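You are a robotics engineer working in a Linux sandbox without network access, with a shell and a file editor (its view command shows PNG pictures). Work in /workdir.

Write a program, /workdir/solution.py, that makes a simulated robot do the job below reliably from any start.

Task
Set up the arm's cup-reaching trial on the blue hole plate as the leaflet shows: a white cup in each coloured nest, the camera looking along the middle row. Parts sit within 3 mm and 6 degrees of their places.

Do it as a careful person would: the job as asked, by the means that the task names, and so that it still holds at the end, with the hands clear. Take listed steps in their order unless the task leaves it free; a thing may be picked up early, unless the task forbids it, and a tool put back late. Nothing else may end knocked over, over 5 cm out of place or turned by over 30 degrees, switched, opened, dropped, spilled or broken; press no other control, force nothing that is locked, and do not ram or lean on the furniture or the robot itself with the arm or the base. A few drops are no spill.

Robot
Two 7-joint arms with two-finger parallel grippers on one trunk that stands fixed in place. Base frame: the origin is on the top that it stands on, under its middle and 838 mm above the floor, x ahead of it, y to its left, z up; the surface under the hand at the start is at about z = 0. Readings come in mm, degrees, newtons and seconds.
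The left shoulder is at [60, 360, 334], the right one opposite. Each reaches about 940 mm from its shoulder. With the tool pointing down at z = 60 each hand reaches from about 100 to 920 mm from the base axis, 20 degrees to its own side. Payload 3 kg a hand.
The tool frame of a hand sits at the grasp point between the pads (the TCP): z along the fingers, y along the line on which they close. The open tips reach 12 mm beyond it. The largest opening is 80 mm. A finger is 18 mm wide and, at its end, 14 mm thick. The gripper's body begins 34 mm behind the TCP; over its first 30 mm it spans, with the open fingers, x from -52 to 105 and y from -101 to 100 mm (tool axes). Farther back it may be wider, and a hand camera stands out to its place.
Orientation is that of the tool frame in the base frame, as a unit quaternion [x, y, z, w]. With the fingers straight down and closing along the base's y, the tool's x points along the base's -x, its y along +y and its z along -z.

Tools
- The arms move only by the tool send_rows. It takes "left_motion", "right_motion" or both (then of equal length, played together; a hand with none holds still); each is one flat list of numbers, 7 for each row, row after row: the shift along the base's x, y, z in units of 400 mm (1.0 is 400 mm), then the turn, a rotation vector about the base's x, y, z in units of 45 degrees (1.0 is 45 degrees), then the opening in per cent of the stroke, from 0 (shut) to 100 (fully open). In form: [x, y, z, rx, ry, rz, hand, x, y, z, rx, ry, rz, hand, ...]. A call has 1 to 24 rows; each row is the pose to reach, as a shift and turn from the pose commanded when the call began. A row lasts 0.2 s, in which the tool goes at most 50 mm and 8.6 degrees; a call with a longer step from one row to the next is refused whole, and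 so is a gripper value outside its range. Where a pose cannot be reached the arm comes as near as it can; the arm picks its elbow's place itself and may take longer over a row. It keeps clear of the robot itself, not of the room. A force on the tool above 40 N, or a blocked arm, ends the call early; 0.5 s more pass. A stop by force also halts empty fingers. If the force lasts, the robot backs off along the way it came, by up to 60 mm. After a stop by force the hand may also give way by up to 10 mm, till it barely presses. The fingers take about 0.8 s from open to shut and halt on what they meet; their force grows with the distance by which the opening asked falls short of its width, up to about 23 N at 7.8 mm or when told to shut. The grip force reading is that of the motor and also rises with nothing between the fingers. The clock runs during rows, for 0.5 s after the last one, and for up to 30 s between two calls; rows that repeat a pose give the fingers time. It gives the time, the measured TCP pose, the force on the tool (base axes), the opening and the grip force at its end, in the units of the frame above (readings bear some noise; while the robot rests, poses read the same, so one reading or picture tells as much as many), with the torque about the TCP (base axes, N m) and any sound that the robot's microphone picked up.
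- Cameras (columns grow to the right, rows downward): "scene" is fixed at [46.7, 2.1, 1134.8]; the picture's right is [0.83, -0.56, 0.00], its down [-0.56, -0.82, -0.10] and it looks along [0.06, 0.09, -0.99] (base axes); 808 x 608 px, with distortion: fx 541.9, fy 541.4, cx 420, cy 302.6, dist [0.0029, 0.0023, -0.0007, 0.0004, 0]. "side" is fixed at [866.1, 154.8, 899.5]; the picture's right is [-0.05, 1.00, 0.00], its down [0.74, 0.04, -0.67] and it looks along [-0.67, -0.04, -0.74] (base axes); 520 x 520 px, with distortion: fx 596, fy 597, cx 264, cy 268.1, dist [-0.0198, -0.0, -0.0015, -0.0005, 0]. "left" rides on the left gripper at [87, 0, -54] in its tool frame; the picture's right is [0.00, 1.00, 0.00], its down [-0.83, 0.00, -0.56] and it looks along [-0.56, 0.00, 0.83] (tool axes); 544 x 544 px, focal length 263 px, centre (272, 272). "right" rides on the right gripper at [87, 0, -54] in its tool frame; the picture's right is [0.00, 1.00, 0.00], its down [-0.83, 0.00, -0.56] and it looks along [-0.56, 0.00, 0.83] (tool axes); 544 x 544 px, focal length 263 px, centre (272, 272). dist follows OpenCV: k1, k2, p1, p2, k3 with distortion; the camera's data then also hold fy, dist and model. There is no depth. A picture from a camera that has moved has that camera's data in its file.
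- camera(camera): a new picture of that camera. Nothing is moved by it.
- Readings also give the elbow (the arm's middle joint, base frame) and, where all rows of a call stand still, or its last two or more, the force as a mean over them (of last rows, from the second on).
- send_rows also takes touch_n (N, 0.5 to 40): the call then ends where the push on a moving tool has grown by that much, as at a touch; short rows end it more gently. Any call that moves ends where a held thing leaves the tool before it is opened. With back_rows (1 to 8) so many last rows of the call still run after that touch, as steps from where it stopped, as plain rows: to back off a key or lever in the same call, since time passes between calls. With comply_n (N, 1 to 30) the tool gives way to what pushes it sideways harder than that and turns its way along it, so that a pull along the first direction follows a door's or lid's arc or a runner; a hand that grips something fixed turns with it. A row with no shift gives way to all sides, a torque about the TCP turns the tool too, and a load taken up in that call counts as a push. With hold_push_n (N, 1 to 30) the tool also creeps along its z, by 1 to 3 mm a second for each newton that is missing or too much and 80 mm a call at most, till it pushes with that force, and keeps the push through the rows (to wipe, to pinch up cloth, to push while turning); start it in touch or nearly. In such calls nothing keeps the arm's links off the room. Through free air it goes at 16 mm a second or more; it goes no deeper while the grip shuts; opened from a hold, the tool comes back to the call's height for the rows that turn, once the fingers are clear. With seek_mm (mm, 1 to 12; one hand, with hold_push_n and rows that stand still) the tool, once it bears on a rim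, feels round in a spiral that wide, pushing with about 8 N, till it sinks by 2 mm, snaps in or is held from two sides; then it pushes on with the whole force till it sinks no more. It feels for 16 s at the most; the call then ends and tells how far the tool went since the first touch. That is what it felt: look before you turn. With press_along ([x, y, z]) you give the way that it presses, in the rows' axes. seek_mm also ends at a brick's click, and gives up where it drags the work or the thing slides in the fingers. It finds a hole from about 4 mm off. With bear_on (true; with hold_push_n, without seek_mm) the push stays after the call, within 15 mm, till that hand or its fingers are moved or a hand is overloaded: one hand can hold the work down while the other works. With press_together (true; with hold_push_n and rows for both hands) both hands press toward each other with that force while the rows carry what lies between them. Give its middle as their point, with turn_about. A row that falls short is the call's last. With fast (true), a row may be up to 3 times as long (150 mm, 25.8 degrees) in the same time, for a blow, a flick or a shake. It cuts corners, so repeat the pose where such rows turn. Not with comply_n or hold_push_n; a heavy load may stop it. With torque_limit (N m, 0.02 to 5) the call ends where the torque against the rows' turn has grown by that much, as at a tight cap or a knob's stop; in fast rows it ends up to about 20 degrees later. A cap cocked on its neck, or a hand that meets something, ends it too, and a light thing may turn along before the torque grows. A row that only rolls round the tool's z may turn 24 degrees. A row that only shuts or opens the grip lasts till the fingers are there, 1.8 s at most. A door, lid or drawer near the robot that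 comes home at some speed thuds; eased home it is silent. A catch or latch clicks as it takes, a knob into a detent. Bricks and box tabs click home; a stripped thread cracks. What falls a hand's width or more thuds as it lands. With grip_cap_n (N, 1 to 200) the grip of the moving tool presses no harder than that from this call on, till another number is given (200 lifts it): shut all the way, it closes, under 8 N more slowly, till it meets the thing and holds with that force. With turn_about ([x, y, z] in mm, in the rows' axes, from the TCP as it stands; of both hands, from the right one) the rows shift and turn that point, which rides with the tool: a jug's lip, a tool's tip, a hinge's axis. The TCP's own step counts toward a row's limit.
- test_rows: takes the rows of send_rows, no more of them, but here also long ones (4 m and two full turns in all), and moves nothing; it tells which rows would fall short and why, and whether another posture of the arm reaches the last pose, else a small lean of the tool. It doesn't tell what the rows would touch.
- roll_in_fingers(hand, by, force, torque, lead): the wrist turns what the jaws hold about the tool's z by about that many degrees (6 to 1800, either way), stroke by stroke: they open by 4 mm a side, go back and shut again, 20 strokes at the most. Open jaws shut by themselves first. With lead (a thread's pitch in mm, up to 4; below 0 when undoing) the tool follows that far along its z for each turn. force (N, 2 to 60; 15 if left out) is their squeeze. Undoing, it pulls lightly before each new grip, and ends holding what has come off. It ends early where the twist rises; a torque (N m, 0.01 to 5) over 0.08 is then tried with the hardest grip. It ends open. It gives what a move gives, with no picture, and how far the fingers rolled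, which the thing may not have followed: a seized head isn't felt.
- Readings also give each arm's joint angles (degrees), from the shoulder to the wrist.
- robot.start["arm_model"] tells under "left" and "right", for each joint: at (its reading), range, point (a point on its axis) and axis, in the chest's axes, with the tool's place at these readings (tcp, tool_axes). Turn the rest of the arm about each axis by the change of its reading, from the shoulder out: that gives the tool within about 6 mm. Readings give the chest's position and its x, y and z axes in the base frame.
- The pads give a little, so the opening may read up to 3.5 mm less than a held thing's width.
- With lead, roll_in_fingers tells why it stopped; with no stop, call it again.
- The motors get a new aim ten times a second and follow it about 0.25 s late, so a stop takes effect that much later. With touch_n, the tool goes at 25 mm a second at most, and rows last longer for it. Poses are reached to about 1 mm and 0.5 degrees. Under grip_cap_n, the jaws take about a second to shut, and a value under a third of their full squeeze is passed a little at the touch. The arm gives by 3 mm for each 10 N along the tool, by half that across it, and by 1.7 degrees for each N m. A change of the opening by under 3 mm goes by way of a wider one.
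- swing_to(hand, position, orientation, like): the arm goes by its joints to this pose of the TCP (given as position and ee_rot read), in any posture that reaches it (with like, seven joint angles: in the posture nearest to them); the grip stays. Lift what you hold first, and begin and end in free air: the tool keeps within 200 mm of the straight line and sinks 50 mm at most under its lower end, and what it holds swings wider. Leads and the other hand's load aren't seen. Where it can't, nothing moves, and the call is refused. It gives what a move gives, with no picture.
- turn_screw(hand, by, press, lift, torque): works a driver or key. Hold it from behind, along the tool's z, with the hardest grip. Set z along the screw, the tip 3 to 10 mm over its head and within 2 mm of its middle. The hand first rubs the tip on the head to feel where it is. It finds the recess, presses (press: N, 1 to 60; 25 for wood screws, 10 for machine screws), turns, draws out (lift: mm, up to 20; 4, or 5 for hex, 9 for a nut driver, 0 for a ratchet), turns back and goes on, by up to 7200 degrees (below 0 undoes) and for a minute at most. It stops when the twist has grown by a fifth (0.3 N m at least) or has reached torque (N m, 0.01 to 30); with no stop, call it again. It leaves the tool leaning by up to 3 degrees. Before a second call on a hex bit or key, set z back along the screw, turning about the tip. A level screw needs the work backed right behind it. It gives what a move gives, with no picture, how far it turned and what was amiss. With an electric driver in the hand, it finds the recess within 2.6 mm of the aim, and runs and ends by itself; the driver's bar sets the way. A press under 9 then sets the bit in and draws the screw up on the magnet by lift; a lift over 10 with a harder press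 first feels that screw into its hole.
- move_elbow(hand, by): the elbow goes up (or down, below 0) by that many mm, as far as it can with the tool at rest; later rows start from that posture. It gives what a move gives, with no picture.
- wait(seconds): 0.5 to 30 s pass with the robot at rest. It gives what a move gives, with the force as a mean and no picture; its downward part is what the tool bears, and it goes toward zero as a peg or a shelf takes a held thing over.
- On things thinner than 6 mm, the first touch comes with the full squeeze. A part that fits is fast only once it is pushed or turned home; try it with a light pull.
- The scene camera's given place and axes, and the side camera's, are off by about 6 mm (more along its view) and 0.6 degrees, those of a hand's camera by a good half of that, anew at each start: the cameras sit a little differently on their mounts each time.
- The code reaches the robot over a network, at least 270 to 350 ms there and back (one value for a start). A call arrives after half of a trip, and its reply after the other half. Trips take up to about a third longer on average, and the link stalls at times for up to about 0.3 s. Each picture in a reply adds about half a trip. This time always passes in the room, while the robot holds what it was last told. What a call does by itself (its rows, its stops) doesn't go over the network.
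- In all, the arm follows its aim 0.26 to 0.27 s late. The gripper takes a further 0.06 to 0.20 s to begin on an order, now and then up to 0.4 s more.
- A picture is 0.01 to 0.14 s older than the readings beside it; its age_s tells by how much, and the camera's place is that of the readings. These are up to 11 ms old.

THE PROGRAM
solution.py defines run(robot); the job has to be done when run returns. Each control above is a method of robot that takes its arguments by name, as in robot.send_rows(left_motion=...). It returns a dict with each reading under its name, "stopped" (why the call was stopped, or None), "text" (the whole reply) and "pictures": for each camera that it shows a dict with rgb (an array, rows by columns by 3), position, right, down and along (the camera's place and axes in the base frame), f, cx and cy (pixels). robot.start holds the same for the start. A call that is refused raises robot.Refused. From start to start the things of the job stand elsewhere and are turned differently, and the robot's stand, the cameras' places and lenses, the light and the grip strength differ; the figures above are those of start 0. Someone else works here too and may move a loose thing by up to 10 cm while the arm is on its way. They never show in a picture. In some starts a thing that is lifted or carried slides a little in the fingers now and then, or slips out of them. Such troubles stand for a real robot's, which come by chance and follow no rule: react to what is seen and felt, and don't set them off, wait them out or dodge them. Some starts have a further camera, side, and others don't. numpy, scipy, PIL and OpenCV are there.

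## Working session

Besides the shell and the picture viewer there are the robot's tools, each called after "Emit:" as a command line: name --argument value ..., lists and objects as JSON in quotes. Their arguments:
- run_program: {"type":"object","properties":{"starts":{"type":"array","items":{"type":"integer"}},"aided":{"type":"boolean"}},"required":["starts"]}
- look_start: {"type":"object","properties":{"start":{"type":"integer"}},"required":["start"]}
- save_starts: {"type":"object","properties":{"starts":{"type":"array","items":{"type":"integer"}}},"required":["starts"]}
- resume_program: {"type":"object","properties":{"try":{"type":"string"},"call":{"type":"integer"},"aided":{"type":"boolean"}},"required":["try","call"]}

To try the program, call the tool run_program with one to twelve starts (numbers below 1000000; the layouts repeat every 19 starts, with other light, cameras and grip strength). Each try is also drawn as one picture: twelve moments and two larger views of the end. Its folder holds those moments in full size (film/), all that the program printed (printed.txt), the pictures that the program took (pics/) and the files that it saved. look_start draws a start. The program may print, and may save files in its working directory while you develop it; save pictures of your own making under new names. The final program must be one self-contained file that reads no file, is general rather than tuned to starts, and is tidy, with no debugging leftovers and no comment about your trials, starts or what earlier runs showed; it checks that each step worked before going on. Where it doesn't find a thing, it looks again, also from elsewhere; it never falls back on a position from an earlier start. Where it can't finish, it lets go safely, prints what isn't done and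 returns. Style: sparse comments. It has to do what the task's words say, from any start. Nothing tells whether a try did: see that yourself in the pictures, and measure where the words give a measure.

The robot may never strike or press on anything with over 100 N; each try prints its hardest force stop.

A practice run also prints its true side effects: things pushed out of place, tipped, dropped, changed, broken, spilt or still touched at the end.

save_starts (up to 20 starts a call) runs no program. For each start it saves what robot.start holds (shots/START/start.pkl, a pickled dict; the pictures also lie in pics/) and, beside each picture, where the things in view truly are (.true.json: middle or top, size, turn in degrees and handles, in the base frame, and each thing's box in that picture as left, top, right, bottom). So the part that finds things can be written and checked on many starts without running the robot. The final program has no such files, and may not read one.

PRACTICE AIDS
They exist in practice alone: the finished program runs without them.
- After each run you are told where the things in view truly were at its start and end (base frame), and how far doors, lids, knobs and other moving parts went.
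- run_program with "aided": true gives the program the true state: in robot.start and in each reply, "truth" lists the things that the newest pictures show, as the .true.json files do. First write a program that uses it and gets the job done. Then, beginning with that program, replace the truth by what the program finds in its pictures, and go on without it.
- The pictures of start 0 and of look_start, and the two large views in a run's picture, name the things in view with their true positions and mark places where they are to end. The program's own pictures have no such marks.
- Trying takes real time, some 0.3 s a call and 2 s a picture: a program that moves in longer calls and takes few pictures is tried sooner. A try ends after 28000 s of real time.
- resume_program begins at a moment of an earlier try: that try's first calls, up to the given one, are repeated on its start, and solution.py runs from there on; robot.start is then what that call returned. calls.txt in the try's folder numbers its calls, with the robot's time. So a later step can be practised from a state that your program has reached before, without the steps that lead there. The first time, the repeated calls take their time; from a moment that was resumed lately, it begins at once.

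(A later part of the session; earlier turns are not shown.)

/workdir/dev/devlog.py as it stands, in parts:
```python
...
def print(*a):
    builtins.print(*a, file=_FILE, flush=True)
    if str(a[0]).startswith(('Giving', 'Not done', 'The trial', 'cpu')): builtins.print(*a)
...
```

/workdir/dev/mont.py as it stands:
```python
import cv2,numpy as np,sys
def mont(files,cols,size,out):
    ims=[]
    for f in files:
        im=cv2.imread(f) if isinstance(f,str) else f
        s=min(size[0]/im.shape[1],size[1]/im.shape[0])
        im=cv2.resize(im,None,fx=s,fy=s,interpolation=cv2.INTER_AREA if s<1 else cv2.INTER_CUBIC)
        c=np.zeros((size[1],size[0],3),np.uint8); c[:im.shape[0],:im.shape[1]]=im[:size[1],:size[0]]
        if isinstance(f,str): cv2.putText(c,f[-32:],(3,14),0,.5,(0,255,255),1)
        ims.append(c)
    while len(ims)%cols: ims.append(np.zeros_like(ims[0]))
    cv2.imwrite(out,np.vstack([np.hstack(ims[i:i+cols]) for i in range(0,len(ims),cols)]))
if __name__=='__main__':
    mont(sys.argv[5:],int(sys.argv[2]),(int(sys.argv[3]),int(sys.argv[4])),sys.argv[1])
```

```bash
cd /workdir && cat > /tmp/pick.py <<'E'
import glob,sys,os
sys.path.insert(0,'/workdir/dev')
from mont import mont
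import cv2
d=glob.glob('/workdir/runs/'+sys.argv[1])[0]; os.chdir(d)
calls=[l.split() for l in open('calls.txt')]
cam=[int(c[0]) for c in calls if c[3]=='camera']
pics=sorted(f for f in glob.glob('pics/*.png') if not f.startswith('pics/000'))
print(len(cam),len(pics))
m=dict(zip(cam,pics))
ks=[int(k) for k in sys.argv[2].split(',')]
ims=[]
for k in ks:
    im=cv2.imread(m[k]); cv2.putText(im,f'call {k} {m[k][5:-4]}',(5,25),0,.8,(0,255,255),2); ims.append(im)
cols=int(sys.argv[3])
mont(ims,cols,(1400//cols,1400//cols),'/tmp/m.png')
E
python3 /tmp/pick.py '046_start1033' 268,273,280,302,307,312,334,339,346,368,373,380,401,406,412,434,439,446 6; sed -n 420,520p src/70_job.py; sed -n 60,148p src/70_job.py
```

```text
171 171
            raise Stuck(f'I find no way to grasp the {name}')
        return move

    def deliver(self):
        name = self.world.held
        try:
            if not self.put(self.targets):
                self.put_anywhere()
        except Askew:
            if self.put(self.source[1][None]):
                self.world.lose(name)
            raise
        if name == 'camera' and tilt(self.world.parts[name]) < .1:
            self.check_lens()

    def steps_left(self):
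        return [step for step in range(len(STEPS)) if self.world.plate is None or not self.world.occupant(step)]

    def recover(self):
        """After trouble: keeps what is still held, and draws the hand up out of the parts."""
        arm, world = self.arm, self.world
        if world.held and not self.holding():
            world.held, arm.load, self.unsure = None, NO_LOAD, True
            arm.set_fingers(self.plan.opening, grip_cap_n=200)
        self.unsure |= bool(world.missing())
        self.rise(arm, 200 + 60 * bool(world.held))

    def build(self):
        for arm in self.arms.values():
            self.rise(arm, 330)
            if arm.tool[0, 3] > 520:
                arm.slide(pose((500, arm.tool[1, 3], 350), arm.tool[:3, :3]))
        inspected = False
        for _ in range(MOST_MOVES):
            try:
                if not self.world.held:
                    if self.unsure or not (self.steps_left() or inspected):
                        self.survey()
                        inspected = True
                    if not self.steps_left():
                        return
                    inspected = False
                    self.next_move(self.steps_left())()
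                if self.world.held:
                    self.deliver()
            except Trouble as trouble:
                print(trouble)
                self.recover()
        raise Stuck('too many moves went wrong')

    def let_go(self):
        """Sets down whatever is still held, and takes both hands out of the way."""
        for action in (self.put_anywhere, self.set_down_here):
            with contextlib.suppress(Trouble, Stuck):
                if self.holding():
                    action()
        for arm in sorted(self.arms.values(), key=lambda arm: arm is not self.arm):
            with contextlib.suppress(Trouble):
                self.rise(arm, 220)
                self.park(arm)

    def set_down_here(self):
        self.arm.slide(raised(self.arm.tool, -self.arm.tool[2, 3]), touch_n=3)
        self.release()


def squared(grip, keep_heading):
    """A part's pose in the tool's frame, once the pads have centred it between them."""
    pivot = np.array([0, 0, -grip[:3, 3] @ grip[:3, 2]])
    grip = aligned(grip, grip[:3, 2] * (1, 0, 1), pivot)
    grip[1, 3] = 0
    return grip if keep_heading else grip @ spin(2, -np.arctan2(grip[1, 0], grip[1, 1]))


def run(robot):
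    job = Job(robot)
    try:
        job.build()
    except Exception as reason:
        traceback.print_exc()  #DEV
        print(f'Giving up: {reason}.')
        print('Not done:', ', '.join(STEPS[step][0] for step in job.steps_left()) or 'the last check')
    else:
        print('The trial is set up.')
    finally:
        job.let_go()
        DEV_SAVE(job)  #DEV
    # ---- looking

    def picture(self, arm):
        other, world = self.arms[OTHER[arm.hand]], self.world
        reply = self.robot.camera(camera=arm.hand)
        view = View(reply['pictures'][arm.hand], arm.hand, arm.width, world.mounts[arm.hand],
                    arm_solids(arm.hand, arm.q)[:12] + arm_solids(other.hand, other.q))
        if world.plate is not None:
            world.calibrate([view])
        self.camera_views = self.camera_views[-11:] + [view]
        DEV_LOG(self, arm, view, reply)  #DEV
        return view

    def sweep(self, round_number):
        """Takes pictures from all over the table; each later round takes them from other places."""
        views = []
        for hand in sorted(SIDE, key=lambda hand: hand != self.arm.hand):
            arm = self.use(hand)
            for x, y, yaw in SURVEY[hand]:
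                solids = self.obstacles(arm)
                for doubt in (round_number > 0, 1, 1, 1):
                    shift = doubt * self.rng.uniform(-1, 1, 3) * (60, 60, 50)
                    low = 50 * doubt * (self.world.leaflet is not None)
                    T = pose((x + shift[0], y + shift[1], 302 - low), pointing_down(rad(yaw + shift[2]), rad(-17)))
                    q = arm.best_posture(T, solids) if ball_room(solids, T, hand_balls(80)) > 15 else None
                    if q is not None:
                        break
                try:
                    if q is not None:
                        arm.travel(q, solids)
                        if arm.opening < 70:
                            arm.set_fingers(80)
                        views.append(self.picture(arm))
                except Trouble as trouble:
                    print(trouble)
        return views

    def survey(self):
        """Finds the plate, the leaflet's stand and every part."""
        world, world.views = self.world, []
        for round_number in range(4):
            world.views = world.views[-9:] + self.sweep(round_number)
            world.find_furniture()
            if world.plate is not None and world.leaflet is not None:
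                world.search(DOUBTFUL - .02 * round_number)
                if not world.missing():
                    self.unsure = False
                    return
        lacking = ['plate'] if world.plate is None else ['leaflet'] if world.leaflet is None else world.missing()
        raise Stuck(f'I cannot find the {", ".join(lacking)}')

    def check(self, name):
        """Takes a close picture, to see that the parts in it are still there, and tells exactly where this one is."""
        view, world = self.picture(self.arm), self.world
        tracks = {other: world.track(other, view, other == name) for other in {name, *world.tops()}}
        for other, (T, score) in tracks.items():  #DEV
            if score is not None: print('   track', other, round(score, 2), gap(world.parts[other], T)[0].round(1), '<--' * (other == name))  #DEV
        gone = [other for other, (_, score) in tracks.items()
                if score is not None and score < (GONE if other == name else GONE / 1.8)]
        if gone:
            self.camera_views = [view]
            for other in gone:
                world.lose(other)
            raise Trouble(f'not where expected: {", ".join(gone)}')
        return tracks[name][0]

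    def check_lens(self):
        """Looks at the trial camera from in front of its lens, and notes where it points."""
        world, T = self.world, self.world.parts['camera']
        front = np.arctan2(T[1, 1], T[0, 1])
        outlooks = itertools.product(rad(np.arange(-60, 61, 15)), rad([0, 15, 30]), (60, 90))
        yaws, pitches, backs = np.array(list(outlooks)).T
        tools = pose(spot(T, (0, 0, 55)), pointing_down(front + yaws, pitches)) @ pose(np.outer(-backs, UP))
        for hand in (self.arm.hand, OTHER[self.arm.hand]):
            costs = hand_costs(tools, self.arms[hand].opening, world.solids()) + yaws ** 2 - 2 * pitches
            _, k, _ = best_station(hand, tools, costs, world.solids(), self.arms[hand].q, backed)
            if k is not None:
                arm = self.use(hand)
                arm.travel(arm.best_posture(tools[k], self.obstacles(arm)), self.obstacles(arm))
                seen = fit_lens(self.check('camera'), self.camera_views[-1:], world.hiding('camera'))[0]
                world.parts['camera'] = pose(T[:3, 3], seen[:3, :3])
                print('   lens check', np.degrees(gap(self.world.plate, self.world.parts['camera'])[1]))  #DEV
                return

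    # ---- taking and setting down

    def holding(self):
        return self.world.held is not None and abs(self.arm.width - self.plan.width + 1) < 5
Traceback (most recent call last):
  File "/tmp/pick.py", line 14, in <module>
    im=cv2.imread(m[k]); cv2.putText(im,f'call {k} {m[k][5:-4]}',(5,25),0,.8,(0,255,255),2); ims.append(im)
                  ~^^^
KeyError: 380
```

View /tmp/m.png

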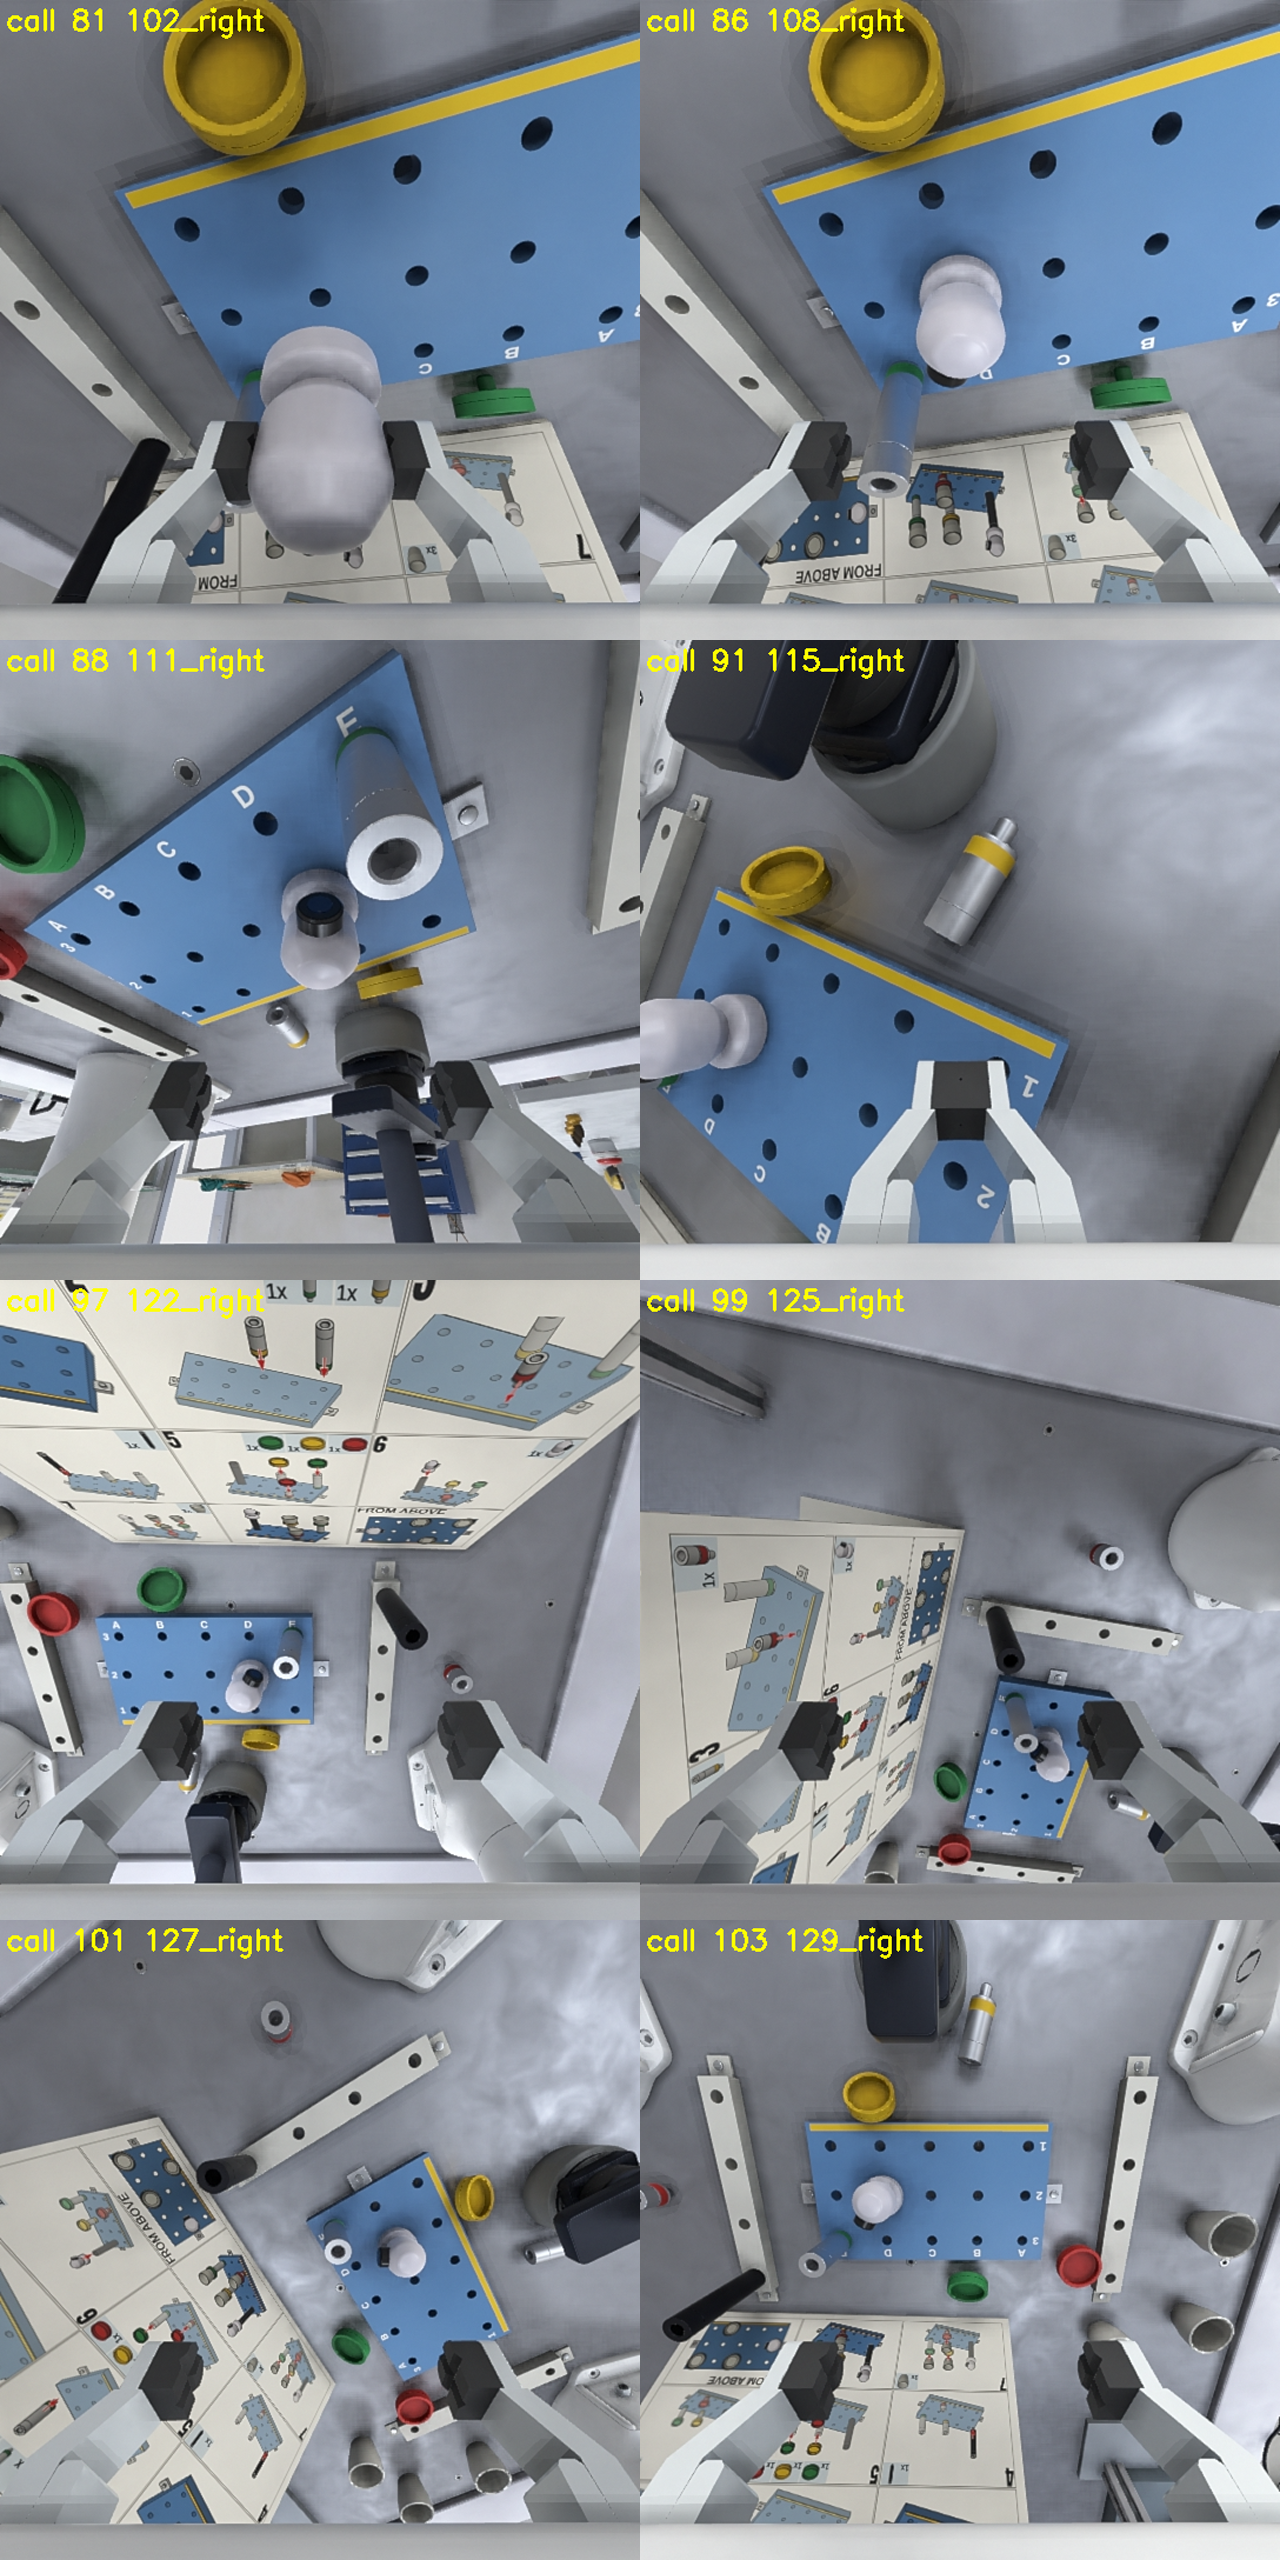

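```bash
cd /workdir && python3 /tmp/pick.py '046_start1033' 268,273,280,302,307,312,334,339,346,368,373,379,401,406,412,434,439,446 6
```

```text
171 171
```

View /tmp/m.png

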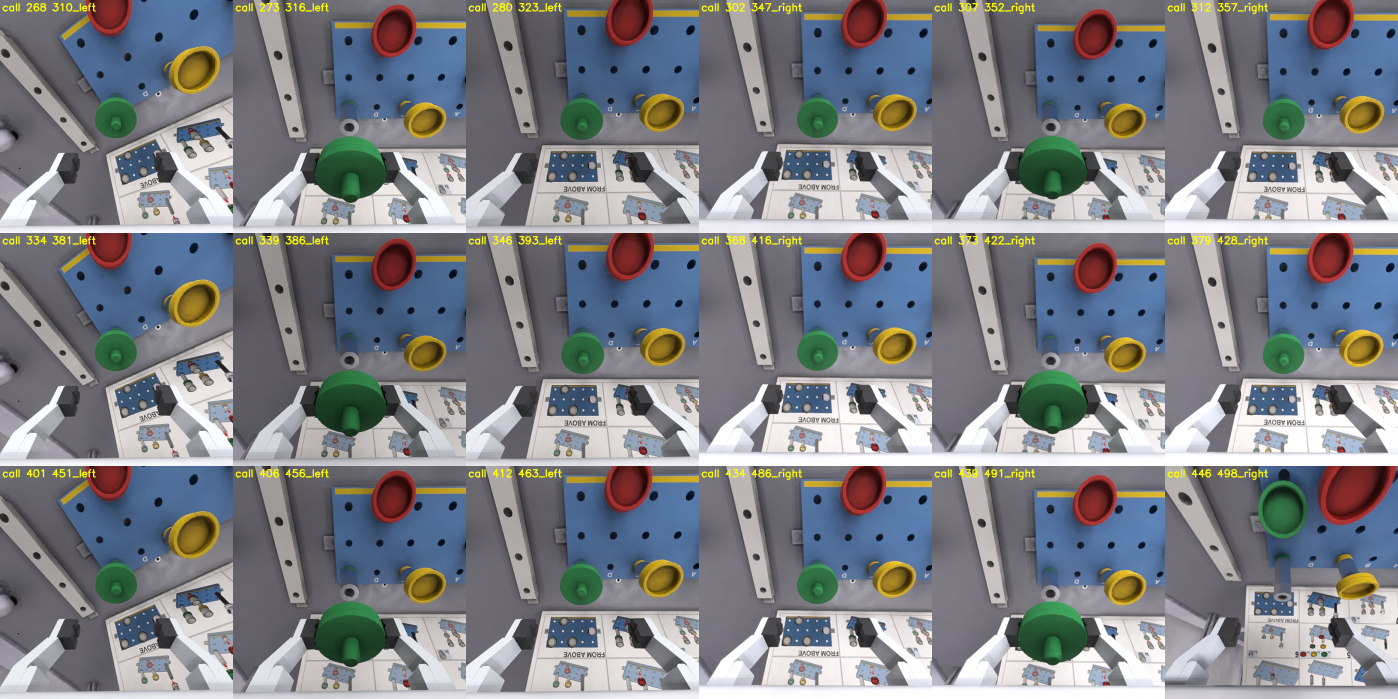

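```bash
cd /workdir && grep -n 'def occupant' -A22 solution.py; grep -n 'def search' -A62 solution.py; grep -n 'def alike' -A10 solution.py
```

```text
988:    def occupant(self, step):
989-        """The part that sits in this step's place as it should, or None."""
990-        for name, T in self.parts.items():
991-            shift, twist = gap(self.seat(step), T)
992-            centred = np.linalg.norm(shift) < (2.6 if SHAPES[name].peg else 2.1) and tilt(T) < rad(4)
993-            if name.startswith(STEPS[step][0]) and centred and (name != 'camera' or abs(twist[2]) < rad(3.25)):
994-                return name
995-
996-    def placed(self):
997-        return [self.occupant(step) for step in range(len(STEPS))]
998-
999-    def unplaced(self):
1000-        return [name for name in self.tops() if name not in self.placed()]
1001-
1002-    def tops(self):
1003-        return [name for name, T in self.parts.items() if not self.covered(T)]
1004-
1005-    def stack(self, name):
1006-        return [other for other, T in self.parts.items() if np.hypot(*gap(T, self.parts[name])[0][:2]) < 5]
1007-
1008-    def floor(self, shape, T):
1009-        """The height of the foot of a part that stands here: on the table, on the plate or a rail, or in a hole."""
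1010-        raised_ground = distance(fixtures(self.plate), T[:3, 3] * (1, 1, 0) + 10 * UP) < 0
1080:    def search(self, least):
1081-        """Checks the known parts in the survey's pictures, top ones first, then looks for the others."""
1082-        wanted = {name: self.hints.pop(name, []) for name in self.missing()}
1083-        mistakable = {SHAPES[name].paint for name in wanted}
1084-        for name in reversed([name for name in SHAPES if name in self.parts]):
1085-            known = self.parts[name]
1086-            if not self.covered(known):
1087-                T, score = self.fit(name, known, self.hiding(name))
1088-                turned = name == 'camera' and T[:3, 1] @ known[:3, 1] < np.cos(rad(4))
1089-                if score < (.4 if SHAPES[name].paint in mistakable else DOUBTFUL):
1090-                    wanted[name] = [self.parts.pop(name)]
1091-                elif not alike(SHAPES[name], known, T, 8, rad(10)):
1092-                    wanted[name] = [self.parts.pop(name), T]
1093-                elif turned or not alike(SHAPES[name], known, T, 3, rad(6)):
1094-                    self.parts[name] = T
1095-        for bar, (name, hints) in itertools.product((SURE, least), wanted.items()):
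1096-            if name not in self.parts and hints and self.covered(hints[0]):
1097-                self.parts[name] = hints[0]
1098-            elif name not in self.parts:
1099-                self.find(name, hints, bar)
1100-        self.hints = {name: wanted[name] for name in self.missing()}
1101-
1102-    def covered(self, T):
1103-        """Whether another part rests on top of the one at T."""
1104-        return any(np.hypot(*gap(T, other)[0][:2]) < 5 and other[2, 3] > T[2, 3] + 10 for other in self.parts.values())
1105-
1106-    def track(self, name, view, must_see):
1107-        """Where a close picture shows a known part, with the score, which is None if it is hardly in view."""
1108-        shape, T = SHAPES[name], self.parts[name]
1109-        solids = self.hiding(name) + lens_solids(name, T)
1110-        seen = glimpses(shape, T, [view], solids)
1111-        whole = len(shape.outline(spot(np.linalg.inv(T), view.place[:3, 3]))[0])
1112-        share = sum(weight * view.shows(T, edge).sum() for _, weight, edge, *_ in seen) / whole
1113-        if share < (.25 if must_see else .7):
1114-            return T, None
1115-        freedoms = FLAT[:2 if tilt(T) < rad(3) else 3] * 1.5
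1116-        found, score = refine(shape, T, [view], solids, freedoms, (1, 0), .004)
1117-        if alike(shape, T, found, 3, rad(5)):
1118-            return found, score
1119-        return refine(shape, found, [view], solids, freedoms, trust=.002)
1120-
1121-    def lose(self, name):
1122-        self.mirages.append((SHAPES[name], self.parts.pop(name)))
1123-
1124-
1125-def play_in_fingers(tool, middle, view):
1126-    """Two slides and a turn between the pads; the last two twists only take up the errors of the hand's camera."""
1127-    x, y, z = tool[:3, :3].T
1128-    return np.array([np.r_[x, 0, 0, 0], np.r_[z, 0, 0, 0], np.r_[np.cross(y, middle - tool[:3, 3]) * rad(1), y],
1129-                     np.r_[y, 0, 0, 0], np.r_[unit(middle - view.place[:3, 3]), 0, 0, 0]])
1130-
1131-
1132-def fit_held(name, tool, T, view, solids, doubts=(.7, .7, .8, 1.2, 2), levels=(1, 0)):
1133-    freedoms = play_in_fingers(tool, spot(T, SHAPES[name].middle), view) * np.c_[list(doubts)]
1134-    return refine(SHAPES[name], T, [view], solids + lens_solids(name, T), freedoms, levels, .012, end_match)
1135-
1136-
1137-def likely_slides(shape, T, play):
1138-    """Sets of poses that a held part may have slid to, straight down first, with the doubts of a fit from there."""
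1139-    yield raised(T, -np.arange(3, 34, 1.5)), (1, 2, .8, 1.2, 1), (1, 0)
1140-    for angle in (0, -15, 15, -30, 30):
1141-        slides = level_grid(np.arange(-32, 33, 4), np.arange(-8, 37, 4), angle).reshape(-1, 3)
1142-        yield nudged(T, spot(T, shape.middle), slides @ play[:3]), (3, 3, 6 if angle else 2, 1.2, 0), (2, 1, 0)
909:def alike(shape, A, B, shift, lean):
910-    return np.linalg.norm(spot(A - B, shape.middle)) < shift and A[:3, 2] @ B[:3, 2] > np.cos(lean)
911-
912-
913-def dark_area(T, headings, views, solids):
914-    """For each heading of the lens: how much of it shows dark, less what should and does not."""
915-    mounts = spin(2, headings) @ LENS_MOUNT
916-    points = carry(mounts, LENS.skin).reshape(-1, 3)
917-    patches = LENS.skin_normals * np.hypot(*LENS.skin[:, :2].T)[:, None]
918-    normals = carry(pose(R=mounts[:, :3, :3]), patches).reshape(-1, 3)
919-    total, placed = 0, carry(T, points)
```

```bash
cd /workdir && awk '$4=="camera" && $1>=120 && $1<=266 {printf "%s,", $1}' runs/046_start1033/calls.txt > /tmp/ks; cat /tmp/ks; python3 /tmp/pick.py '046_start1033' $(sed 's/,$//' /tmp/ks) 8; sed -n 1010,1079p solution.py; sed -n 1143,1165p solution.py; grep -n 'NEST\b' solution.py
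```

```text
120,130,132,134,136,138,141,143,145,147,150,155,162,165,167,169,171,174,176,178,180,182,185,192,198,203,209,215,219,225,231,234,239,246,248,250,252,254,257,259,261,263,265,171 171
        raised_ground = distance(fixtures(self.plate), T[:3, 3] * (1, 1, 0) + 10 * UP) < 0
        in_hole = np.hypot(*(carry(self.plate, ALL_HOLES) - T[:3, 3])[:, :2].T).min() < 4
        return DECK * raised_ground - shape.peg * in_hole

    def calibrate(self, views):
        for view in views:
            holes = spot_holes(view, self.plate)
            if len(holes) > 2:
                self.sightings.append((view.hand, view.given, view.optics, holes))
        self.plate, self.mounts = fit_mounts(self.sightings, self.plate)
        for view in self.views + views:
            view.place = view.given @ self.mounts[view.hand]

    def find_furniture(self):
        if self.plate is None:
            self.plate = rough_plate(self.views)
            for _ in range(2 if self.plate is not None else 0):
                self.sightings = []
                self.calibrate(self.views)
            if len(self.sightings) < 3:
                self.plate = None
        if self.plate is not None:
            T, score = find_leaflet(self.views, self.plate)
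            self.leaflet = T if score > DOUBTFUL else self.leaflet

    def fit(self, name, T, solids):
        """The best pose near T and its score. A part that is nearly upright is also tried as standing level."""
        shape = SHAPES[name]
        fits = [refine(shape, T, self.views, solids, shift_and_lean(T, 4, 8))]
        T = fits[0][0]
        if tilt(T) < rad(16):
            fits, T = fits[:int(tilt(T) > rad(8))], aligned(T, UP, shape.middle)
            seat = self.seat_near(name, T)
            drop = (self.floor(shape, T) if seat is None else seat[2, 3]) - T[2, 3]
            T = raised(T, drop) if abs(drop) < (7 if seat is None else 3) else T
            fits.append(refine(shape, T, self.views, solids, FLAT[:2], (1, 0)))
        return max((self.weigh(name, *fit, solids) for fit in fits), key=lambda fit: fit[1])

    def weigh(self, name, T, score, solids):
        """A pose counts for less where it floats, sinks in, leans oddly, is hardly in view or has misled before."""
        shape, views = SHAPES[name], self.views
        if name == 'camera':
            T, area = fit_lens(T, views, solids)
            score += np.clip(.2 * (area - .2), -.1, .05)
        points = part_balls(name)[:, :3]
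        points = points[points[:, 2] >= shape.peg] if tilt(T) < .1 and T[2, 3] > 2 else points
        adrift = abs(distance(solids, carry(T, points)).min()) * (self.seat_near(name, T) is None)
        odd = min(abs(tilt(T) - rad(lean)) for lean, _ in shape.rests) > rad(7)
        seen = glimpses(shape, T, views, solids)
        sights = sum(weight * view.shows(T, edge).mean() for view, weight, edge, *_ in seen)
        mirages = sum(other is shape and alike(shape, T, mirage, 15, rad(30)) for other, mirage in self.mirages)
        return T, (score + .03 * (tilt(T) < .01) - .03 * odd - min(.03 * max(adrift - 2, 0), .2)
                   - .2 * max(1.6 - sights, 0) - .05 * mirages)

    def find(self, name, hints, least):
        """Tries the hints and the likely resting poses; a weak best fit is also tried leaning further each way."""
        shape, solids, best = SHAPES[name], self.hiding(), (None, 0.)
        guesses = likely_poses(shape, self.views, self.plate, self.seats(name), solids)
        for k, T in enumerate(itertools.chain(hints, itertools.islice(guesses, 14))):
            if k > len(hints) + 2 and best[1] > SURE:
                break
            best = max(best, self.fit(name, T, solids), key=lambda fit: fit[1])
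        for axis, lean in itertools.product((3, 4), (25, -25)):
            if GONE < best[1] < SURE + .05:
                leaning = nudged(best[0], spot(best[0], shape.middle), shift_and_lean(best[0], 0, lean)[axis])
                T, score = self.fit(name, leaning, solids)
                best = (T, score) if score > best[1] + .05 else best
        if best[1] > least:
            self.parts[name] = best[0]



def fit_in_hand(name, tool, grip, view, solids):
    """The held part's pose in the tool's frame, as grasped unless it has plainly slid or turned, and its score."""
    shape, T = SHAPES[name], tool @ grip
    play = play_in_fingers(tool, spot(T, shape.middle), view)
    seen_at, best = fit_held(name, tool, T, view, solids)
    bar, seen = max(1.55 * best, DOUBTFUL), glimpses(shape, T, [view], solids + lens_solids(name, T))
    for starts, doubts, levels in likely_slides(shape, T, play):
        between_pads = distance(shape.solids(np.eye(4)), spot(np.linalg.inv(starts), tool[:3, 3])) < 9
        odds = end_match(shape, seen, starts, 2) - .003 * np.linalg.norm(spot(starts - T, shape.middle), axis=1)
        start = starts[(odds + between_pads).argmax()]
        slid, score = fit_held(name, tool, start, view, solids, doubts, levels)
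        turned_end_on = start[:3, 2] @ T[:3, 2] < .99 and abs(play[4, :3] @ slid[:3, 2]) > np.cos(rad(18))
        if score > bar and not turned_end_on:
            seen_at, best, bar, grip = slid, score, score + .06, np.linalg.inv(tool) @ slid
            grip[1, 3] = 0
    if name == 'camera':
        turned, area = fit_lens(seen_at, [view], solids, 15)
        if area > PLAIN_LENS:
            grip = grip @ np.linalg.inv(seen_at) @ turned
    return grip, best
```

View /tmp/m.png

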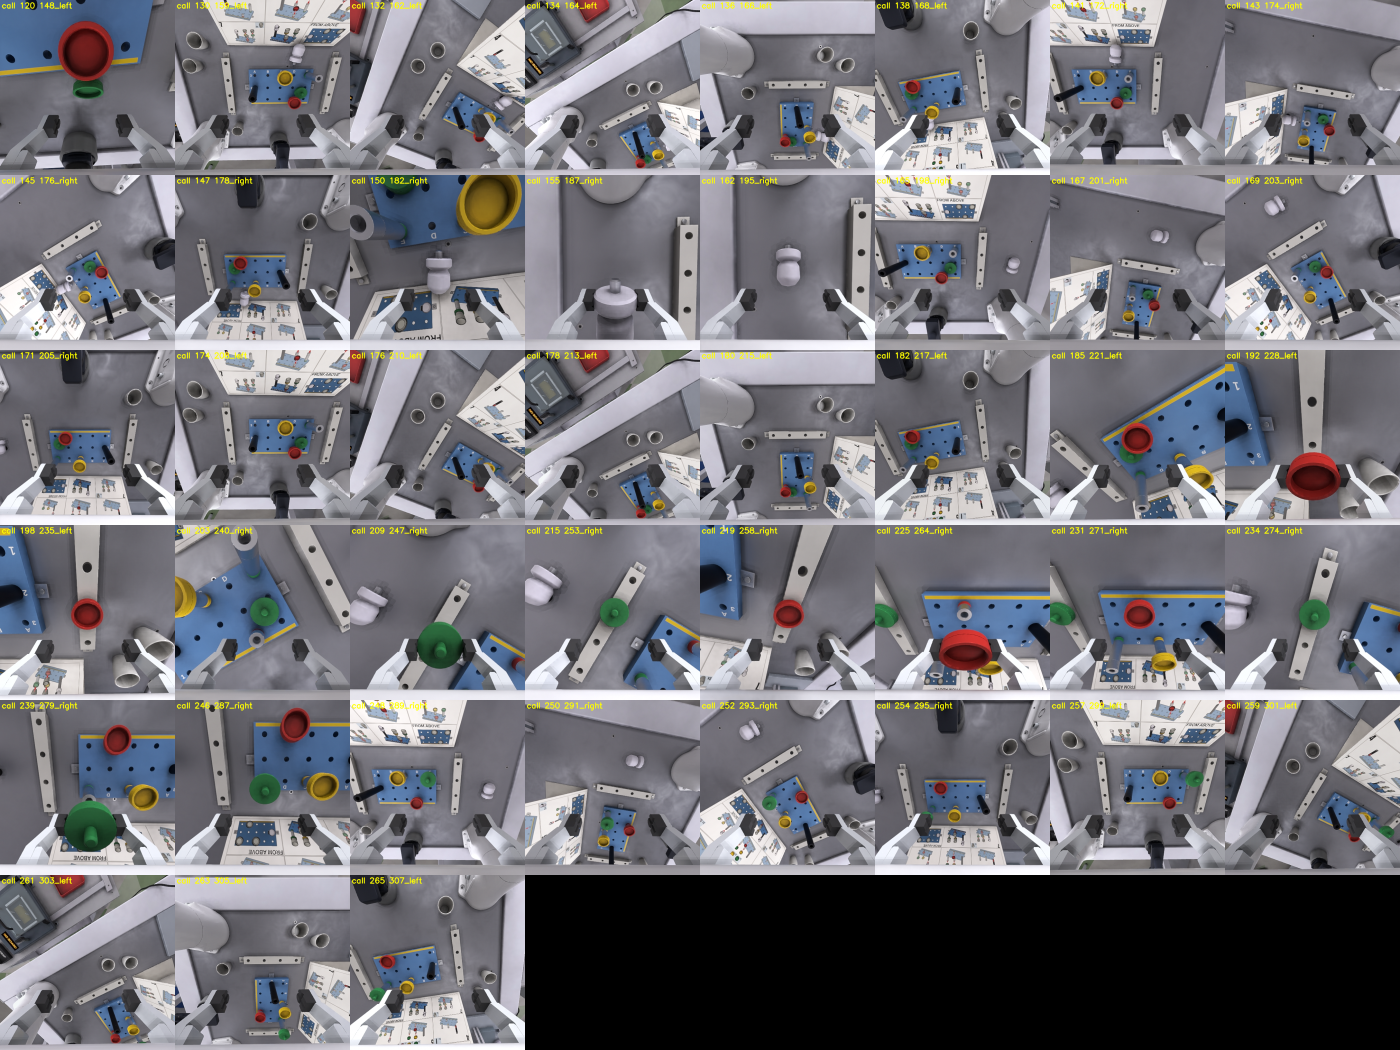

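```bash
cd /workdir && sed -n 690,908p solution.py; ls dev; ls runs/046_start1033/pics | sed -n 9,14p; cat runs/046_start1033/pics/310_left.json
```

```text
        if blue.mean() < .6:
            continue
        count, labels = cv2.connectedComponents(np.uint8(blueness < .7 * np.median(blueness[blue])))
        for label in range(1, count):
            blob = patch[labels == label]
            centre = blob.mean(0)
            reach = np.linalg.norm(patch - centre, axis=2)
            if (60 < len(blob) / 4 < 165 and reach[labels == label].max() < 1.22 * np.sqrt(len(blob) / 4 / np.pi)
                    and blue[(reach > 9) & (reach < 11)].mean() > .8):
                found.append([*hole, *view.project(spot(plate, hole + centre))])
    return np.array(found)


def fit_mounts(sightings, plate):
    """Fits the plate's pose and both cameras' mounts to all the holes seen so far."""
    def unpack(x):
        mounts = [pose(m[:3], Rot.from_rotvec(m[3:] / 600).as_matrix()) for m in x[3:].reshape(2, 6)]
        return pose((*(plate[:2, 3] + x[:2]), 0), turn(2, x[2] / 200) @ plate[:3, :3]), dict(zip(SIDE, mounts))

    def misses(x):
        T, mounts = unpack(x)
        out = [(project(carry(T, holes[:, :3]), given @ mounts[hand], optics) - holes[:, 3:]).ravel()
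               for hand, given, optics, holes in sightings]
        return np.concatenate(out + [.01 * x[:3], .08 * x[3:]])

    return unpack(least_squares(misses, np.zeros(15), loss='soft_l1', f_scale=.3).x)


# ---------------------------------------------------------------- fitting shapes to pictures

FREE, FLAT = np.eye(6), np.eye(6)[[0, 1, 5]]


def in_plain_view(view, points, solids):
    eye, centre = view.place[:3, 3], points.mean(0)
    reach, spread = np.linalg.norm(eye - centre), np.linalg.norm(points - centre, axis=1).max()
    steps = np.r_[3:40:4, 40:reach - 40:10]
    line = centre + np.outer(steps, unit(eye - centre))
    near = [solid for solid in solids + view.robot_solids if distance([solid], line, spread + 9).min() < spread + 8]
    return distance(near, points[:, None] + unit(eye - points)[:, None] * steps[:, None], 1.).min(1) > -.5


def glimpses(shape, T, views, solids):
    """For each view, the shape's edge and surface points that nothing hides."""
    out = []
    for view in views:
        eye, middle = view.place[:3, 3], spot(T, shape.middle)
        if np.linalg.norm(eye - middle) > 600 + shape.radius or view.shows(T, shape.balls[:, :3]).mean() < .15:
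            continue
        points, ways, painted, bare = shape.outline(spot(np.linalg.inv(T), eye))
        if len(points) > 5:
            seen = np.split(in_plain_view(view, carry(T, np.vstack([points, painted, bare])), solids),
                            np.cumsum([len(points), len(painted)]))
            if seen[0].sum() > 5:
                out.append((view, view.weight(middle), points[seen[0]], ways[seen[0]], painted[seen[1]], bare[seen[2]]))
    return out


def edge_support(view, level, points, ways):
    uv = view.project(points)
    du, dv = np.moveaxis(view.project(points + ways) - uv, -1, 0)
    field = view.pixels(view.edges[level], uv)
    support = (field[..., 0] * (dv * dv - du * du) - 2 * field[..., 1] * du * dv) / (du * du + dv * dv + 1e-9)
    return support.sum(-1), field[..., 2].sum(-1)


def paint_support(view, paint, points):
    if not points.size:
        return np.zeros((2, len(points)))
    return view.sample(view.paints[paint], points).sum(-1), view.sample(view.open, points).sum(-1)


def verdict(tally):
    """How well a pose agrees with the pictures: 0.4 and more where the thing is, 0.2 and less elsewhere."""
    edges, edge_count, painted, painted_count, stained, bare_count = tally
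    colour = np.minimum(1.3 * (painted + .6) / (painted_count + 1), 1) - stained / (bare_count + 1)
    return edges / (edge_count + 12) * (.2 + .8 * np.clip(colour, 0, 1))


def match(shape, seen, poses, level=0):
    tally = np.zeros((6, len(poses)))
    for view, weight, points, ways, painted, bare in seen:
        turned = ways @ np.swapaxes(poses[:, :3, :3], 1, 2)
        tally += weight * np.array([*edge_support(view, level, carry(poses, points), turned),
                                    *paint_support(view, shape.paint, carry(poses, painted)),
                                    *paint_support(view, shape.paint, carry(poses, bare))])
    return verdict(tally)


def end_match(shape, seen, poses, level=0):
    """A match in which the edges that run round the part must agree too, as only they show a slide along it."""
    rings = [(view, weight, points[ways[:, 2] == 0], ways[ways[:, 2] == 0], *coats)
             for view, weight, points, ways, *coats in seen]
    return np.minimum(match(shape, seen, poses, level), match(shape, rings, poses, level))


def nudged(T, pivot, twists):
    """T shifted (mm) and turned about the pivot (degrees)."""
    return pose(pivot + twists[..., :3], Rot.from_rotvec(twists[..., 3:], degrees=True).as_matrix()) @ pose(-pivot) @ T


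def refine(shape, T, views, solids, freedoms, levels=(2, 1, 0), trust=0., measure=match):
    """Climbs to the best match near T. Each row of `freedoms` is a twist the size of the doubt along it.

    Straying from T by that much costs `trust`, which pins down what the pictures leave open.
    """
    rng, spread, score, strayed = np.random.default_rng(0), np.eye(len(freedoms)), 0., 0.
    for level in levels:
        seen = glimpses(shape, T, views, solids)
        pivot, mean = spot(T, shape.middle), np.zeros(len(freedoms))
        for _ in range(3 if level else 5):
            tries = rng.multivariate_normal(mean, spread, 25 * len(freedoms))
            tries[0] = mean
            scores = measure(shape, seen, nudged(T, pivot, tries @ freedoms), level)
            scores -= trust * ((strayed + tries) ** 2).sum(1)
            best = tries[np.argsort(-scores)[:4 * len(freedoms)]]
            spread = .8 * (best - mean).T @ (best - mean) / len(best) + .1 * spread
            mean, score = best.mean(0), scores.max()
        T, strayed = nudged(T, pivot, mean @ freedoms), strayed + mean
        spread += .02 * np.eye(len(freedoms))
    return T, score


def shift_and_lean(T, shift, lean):
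    return np.vstack([shift * FREE[:3], lean * np.c_[np.zeros((2, 3)), T[:3, :2].T]])


def find_leaflet(views, plate):
    places = level_grid(np.arange(60, 400, 8), np.arange(-350, 350, 8), 0).reshape(-1, 3)
    poses = (plate @ pose(places[:, None], turn(2, rad(np.arange(-45, 46, 3))))).reshape(-1, 4, 4)
    blue = np.concatenate([seen_share(views, 'blue', carry(some, LEAFLET.drawings)).mean(1)
                           for some in np.array_split(poses, 8)])
    poses = poses[np.argsort(-blue)[:600]]
    scores = match(LEAFLET, [(view, 1, *LEAFLET.outline(None)) for view in views], poses, 2)
    return max((refine(LEAFLET, T, views, [], FLAT * [[6], [6], [2]], (2, 1)) for T in poses[np.argsort(-scores)[:3]]),
               key=lambda fit: fit[1])


@functools.cache
def sketches(shape):
    """A few edge and surface points of the shape as seen from every tenth degree off its axis."""
    angles = rad(np.arange(.1, 181, 10))
    outlines = [shape.outline(eye) for eye in shape.middle + 350 * around(np.sin(angles), np.cos(angles), 0)]
    few = [[part[np.linspace(0, len(part) - 1, count).astype(int)] if len(part) else np.full((count, 3), 1e4)
            for part, count in zip(outline, (36, 36, 6, 6))] for outline in outlines]
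    points, ways, painted, bare = (np.array(part) for part in zip(*few))
    return np.concatenate([ways] + [part - shape.middle for part in (points, painted, bare)], 1, dtype=np.float32)


def rough_match(shape, poses, views):
    centres, axes, tally = np.float32(spot(poses, shape.middle)), poses[:, :3, 2], np.zeros((6, len(poses)))
    for view in views:
        sight = view.place[:3, 3] - centres
        reach = np.linalg.norm(sight, axis=1)
        within = np.flatnonzero((view.sample(view.open, centres[:, None])[:, 0] > 0) & (reach < 620))
        for k in np.array_split(within, 1 + len(within) // 3000) if len(within) else []:
            rise = (sight[k] * axes[k]).sum(1)
            toward = unit(sight[k] - rise[:, None] * axes[k])
            table = sketches(shape)[np.degrees(np.arccos(rise / (reach[k] + 1e-3)) / 10).round().astype(int)]
            table = table @ np.float32(np.stack([toward, np.cross(axes[k], toward), axes[k]], 1))
            points, painted, bare = np.split(table[:, 36:] + centres[k, None], (36, 42), 1)
            tally[:, k] += np.minimum(1, (330 / reach[k]) ** 2) * [
                *edge_support(view, 2, points, table[:, :36]), *paint_support(view, shape.paint, painted),
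                *paint_support(view, shape.paint, bare)]
    return verdict(tally)


def likely_poses(shape, views, plate, seats, solids):
    """Resting poses all over the table that look most like the shape, best first."""
    floor = carry(plate, level_grid(np.arange(-360, 400, 6), np.arange(-480, 500, 6), 0))
    floor = floor + DECK * UP * (distance(solids, floor + 10 * UP) < 0)[..., None]
    tinges = [cv2.dilate(view.paints[shape.paint], np.ones((9, 9))) for view in views]
    poses = [plate @ pose(ALL_HOLES - shape.peg * UP), np.array(seats)]
    for lean, height in shape.rests:
        anchors = floor + UP * (height + (shape.anchor - shape.middle[2]) * np.cos(rad(lean)))
        share = sum(view.sample(tinge, anchors) for view, tinge in zip(views, tinges)) / (
            sum(view.sample(view.open, anchors) for view in views) + .5)
        anchors = anchors[(share > .25) & (distance(solids, anchors) > 6)]
        if len(anchors) > 400 and lean % 180 and shape.paint == 'white':
            anchors = anchors[np.argsort(-rough_match(BLOB, pose(anchors - BLOB.middle), views))[:400]]
        headings = rad(np.arange(0, 360, 15) if lean % 180 else [0])
        resting = pose(anchors[:, None], turn(2, headings) @ turn(1, rad(lean))) @ pose(-shape.anchor * UP)
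        poses.append(resting.reshape(-1, 4, 4))
    poses = np.concatenate(poses)
    poses = poses[distance(solids, carry(poses, np.outer([PEG + 5, shape.length - 5], UP))).min(1) > 3]
    scores = rough_match(shape, poses, views)
    while len(poses) and scores.max() > 0:
        best = poses[scores.argmax()]
        yield best
        other = (np.linalg.norm(spot(poses - best, shape.middle), axis=1) > 16) | (poses[:, :3, 2] @ best[:3, 2] < .87)
        poses, scores = poses[other], scores[other]


# ---------------------------------------------------------------- what is known of the table

SURE, DOUBTFUL, GONE = .48, .3, .22
PLAIN_LENS = .15
UNSEEN_ROOM = walls(pose((210, 60, 0)), 470) + [box((-900, -900, -200), (1100, 900, 268))]


def lens_solids(name, T):
    return LENS.solids(T @ LENS_MOUNT) if name == 'camera' else []


def part_solids(name, T):
    return SHAPES[name].solids(T) + lens_solids(name, T)


def part_balls(name):
    if name != 'camera':
        return SHAPES[name].balls
    return np.vstack([CAMERA.balls, np.c_[carry(LENS_MOUNT, LENS.balls[:, :3]), LENS.balls[:, 3]]])


def aligned(T, axis, pivot):
    """T turned the short way about a point of its own, so that its z lies along the axis."""
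    return pose(spot(T, pivot), Rot.align_vectors([axis], [T[:3, 2]])[0].as_matrix() @ T[:3, :3]) @ pose(-pivot)


build.sh
cal0.py
cases.pkl
colours.pkl
cornerhook.py
cov.pkl
cv.py
data.py
devlog.py
drophook.py
drops.sh
e1.py
e2.py
e3.py
e4.py
e5.py
ed.py
ex.py
ex2.py
exlib.py
falsehook.py
kin.py
m1.png
m2.png
m3.png
m4.png
mock.py
mont.py
near.py
ortho.py
probe2.py
q1.py
q2.py
q3.py
q4.py
q5.py
r1029.py
s.sh
s1029.py
s2.sh
selfcol.py
selfcol2.py
selfcol3.py
selfcol4.py
selfcol5.py
shots.py
sim.py
simall.sh
t1.py
t10.py
t11.py
t12.py
t13.py
t14.py
t15.py
t2.py
t3.py
t4.py
t5.py
t6.py
t7.py
t8.py
t9.py
u1.py
u10.py
u11.py
u12.py
u2.py
u3.py
u4.py
u5.py
u6.py
u7.py
u8.py
u9.py
unused.py
v1.py
v10.py
v11.py
v12.py
v13.py
v14.py
v15.py
v16.py
v17.py
v18.py
v19.py
v2.py
v20.py
v21.py
v22.py
v3.py
v4.py
v5.py
v6.py
v7.py
v8.py
v9.py
w0.pkl
w1.pkl
w1.py
w10.pkl
w11.pkl
w12.pkl
w13.pkl
w14.pkl
w15.pkl
w16.pkl
w17.pkl
w18.pkl
w2.pkl
w2.py
w3.pkl
w3.py
w4.pkl
w4.py
w5.pkl
w5.py
w6.pkl
w6.py
w7.pkl
w7.py
w8.pkl
w8.py
w9.pkl
wide.sh
x1.py
x2.py
x3.py
y1.py
y2.py
y3.py
y4.py
y5.py
y6.py
y7.py
y8.py
z1.py
z2.py
z3.py
z4.py
z5.py
007_right.json
007_right.png
010_right.json
010_right.png
012_right.json
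012_right.png
{"position": [309.7, -67.9, 234.5], "right": [0.5021, 0.8648, 0.0002], "down": [0.7896, -0.4584, 0.408], "along": [0.3529, -0.2047, -0.9129], "f": 263.0, "cx": 272.0, "cy": 272.0, "age_s": 0.122}
```

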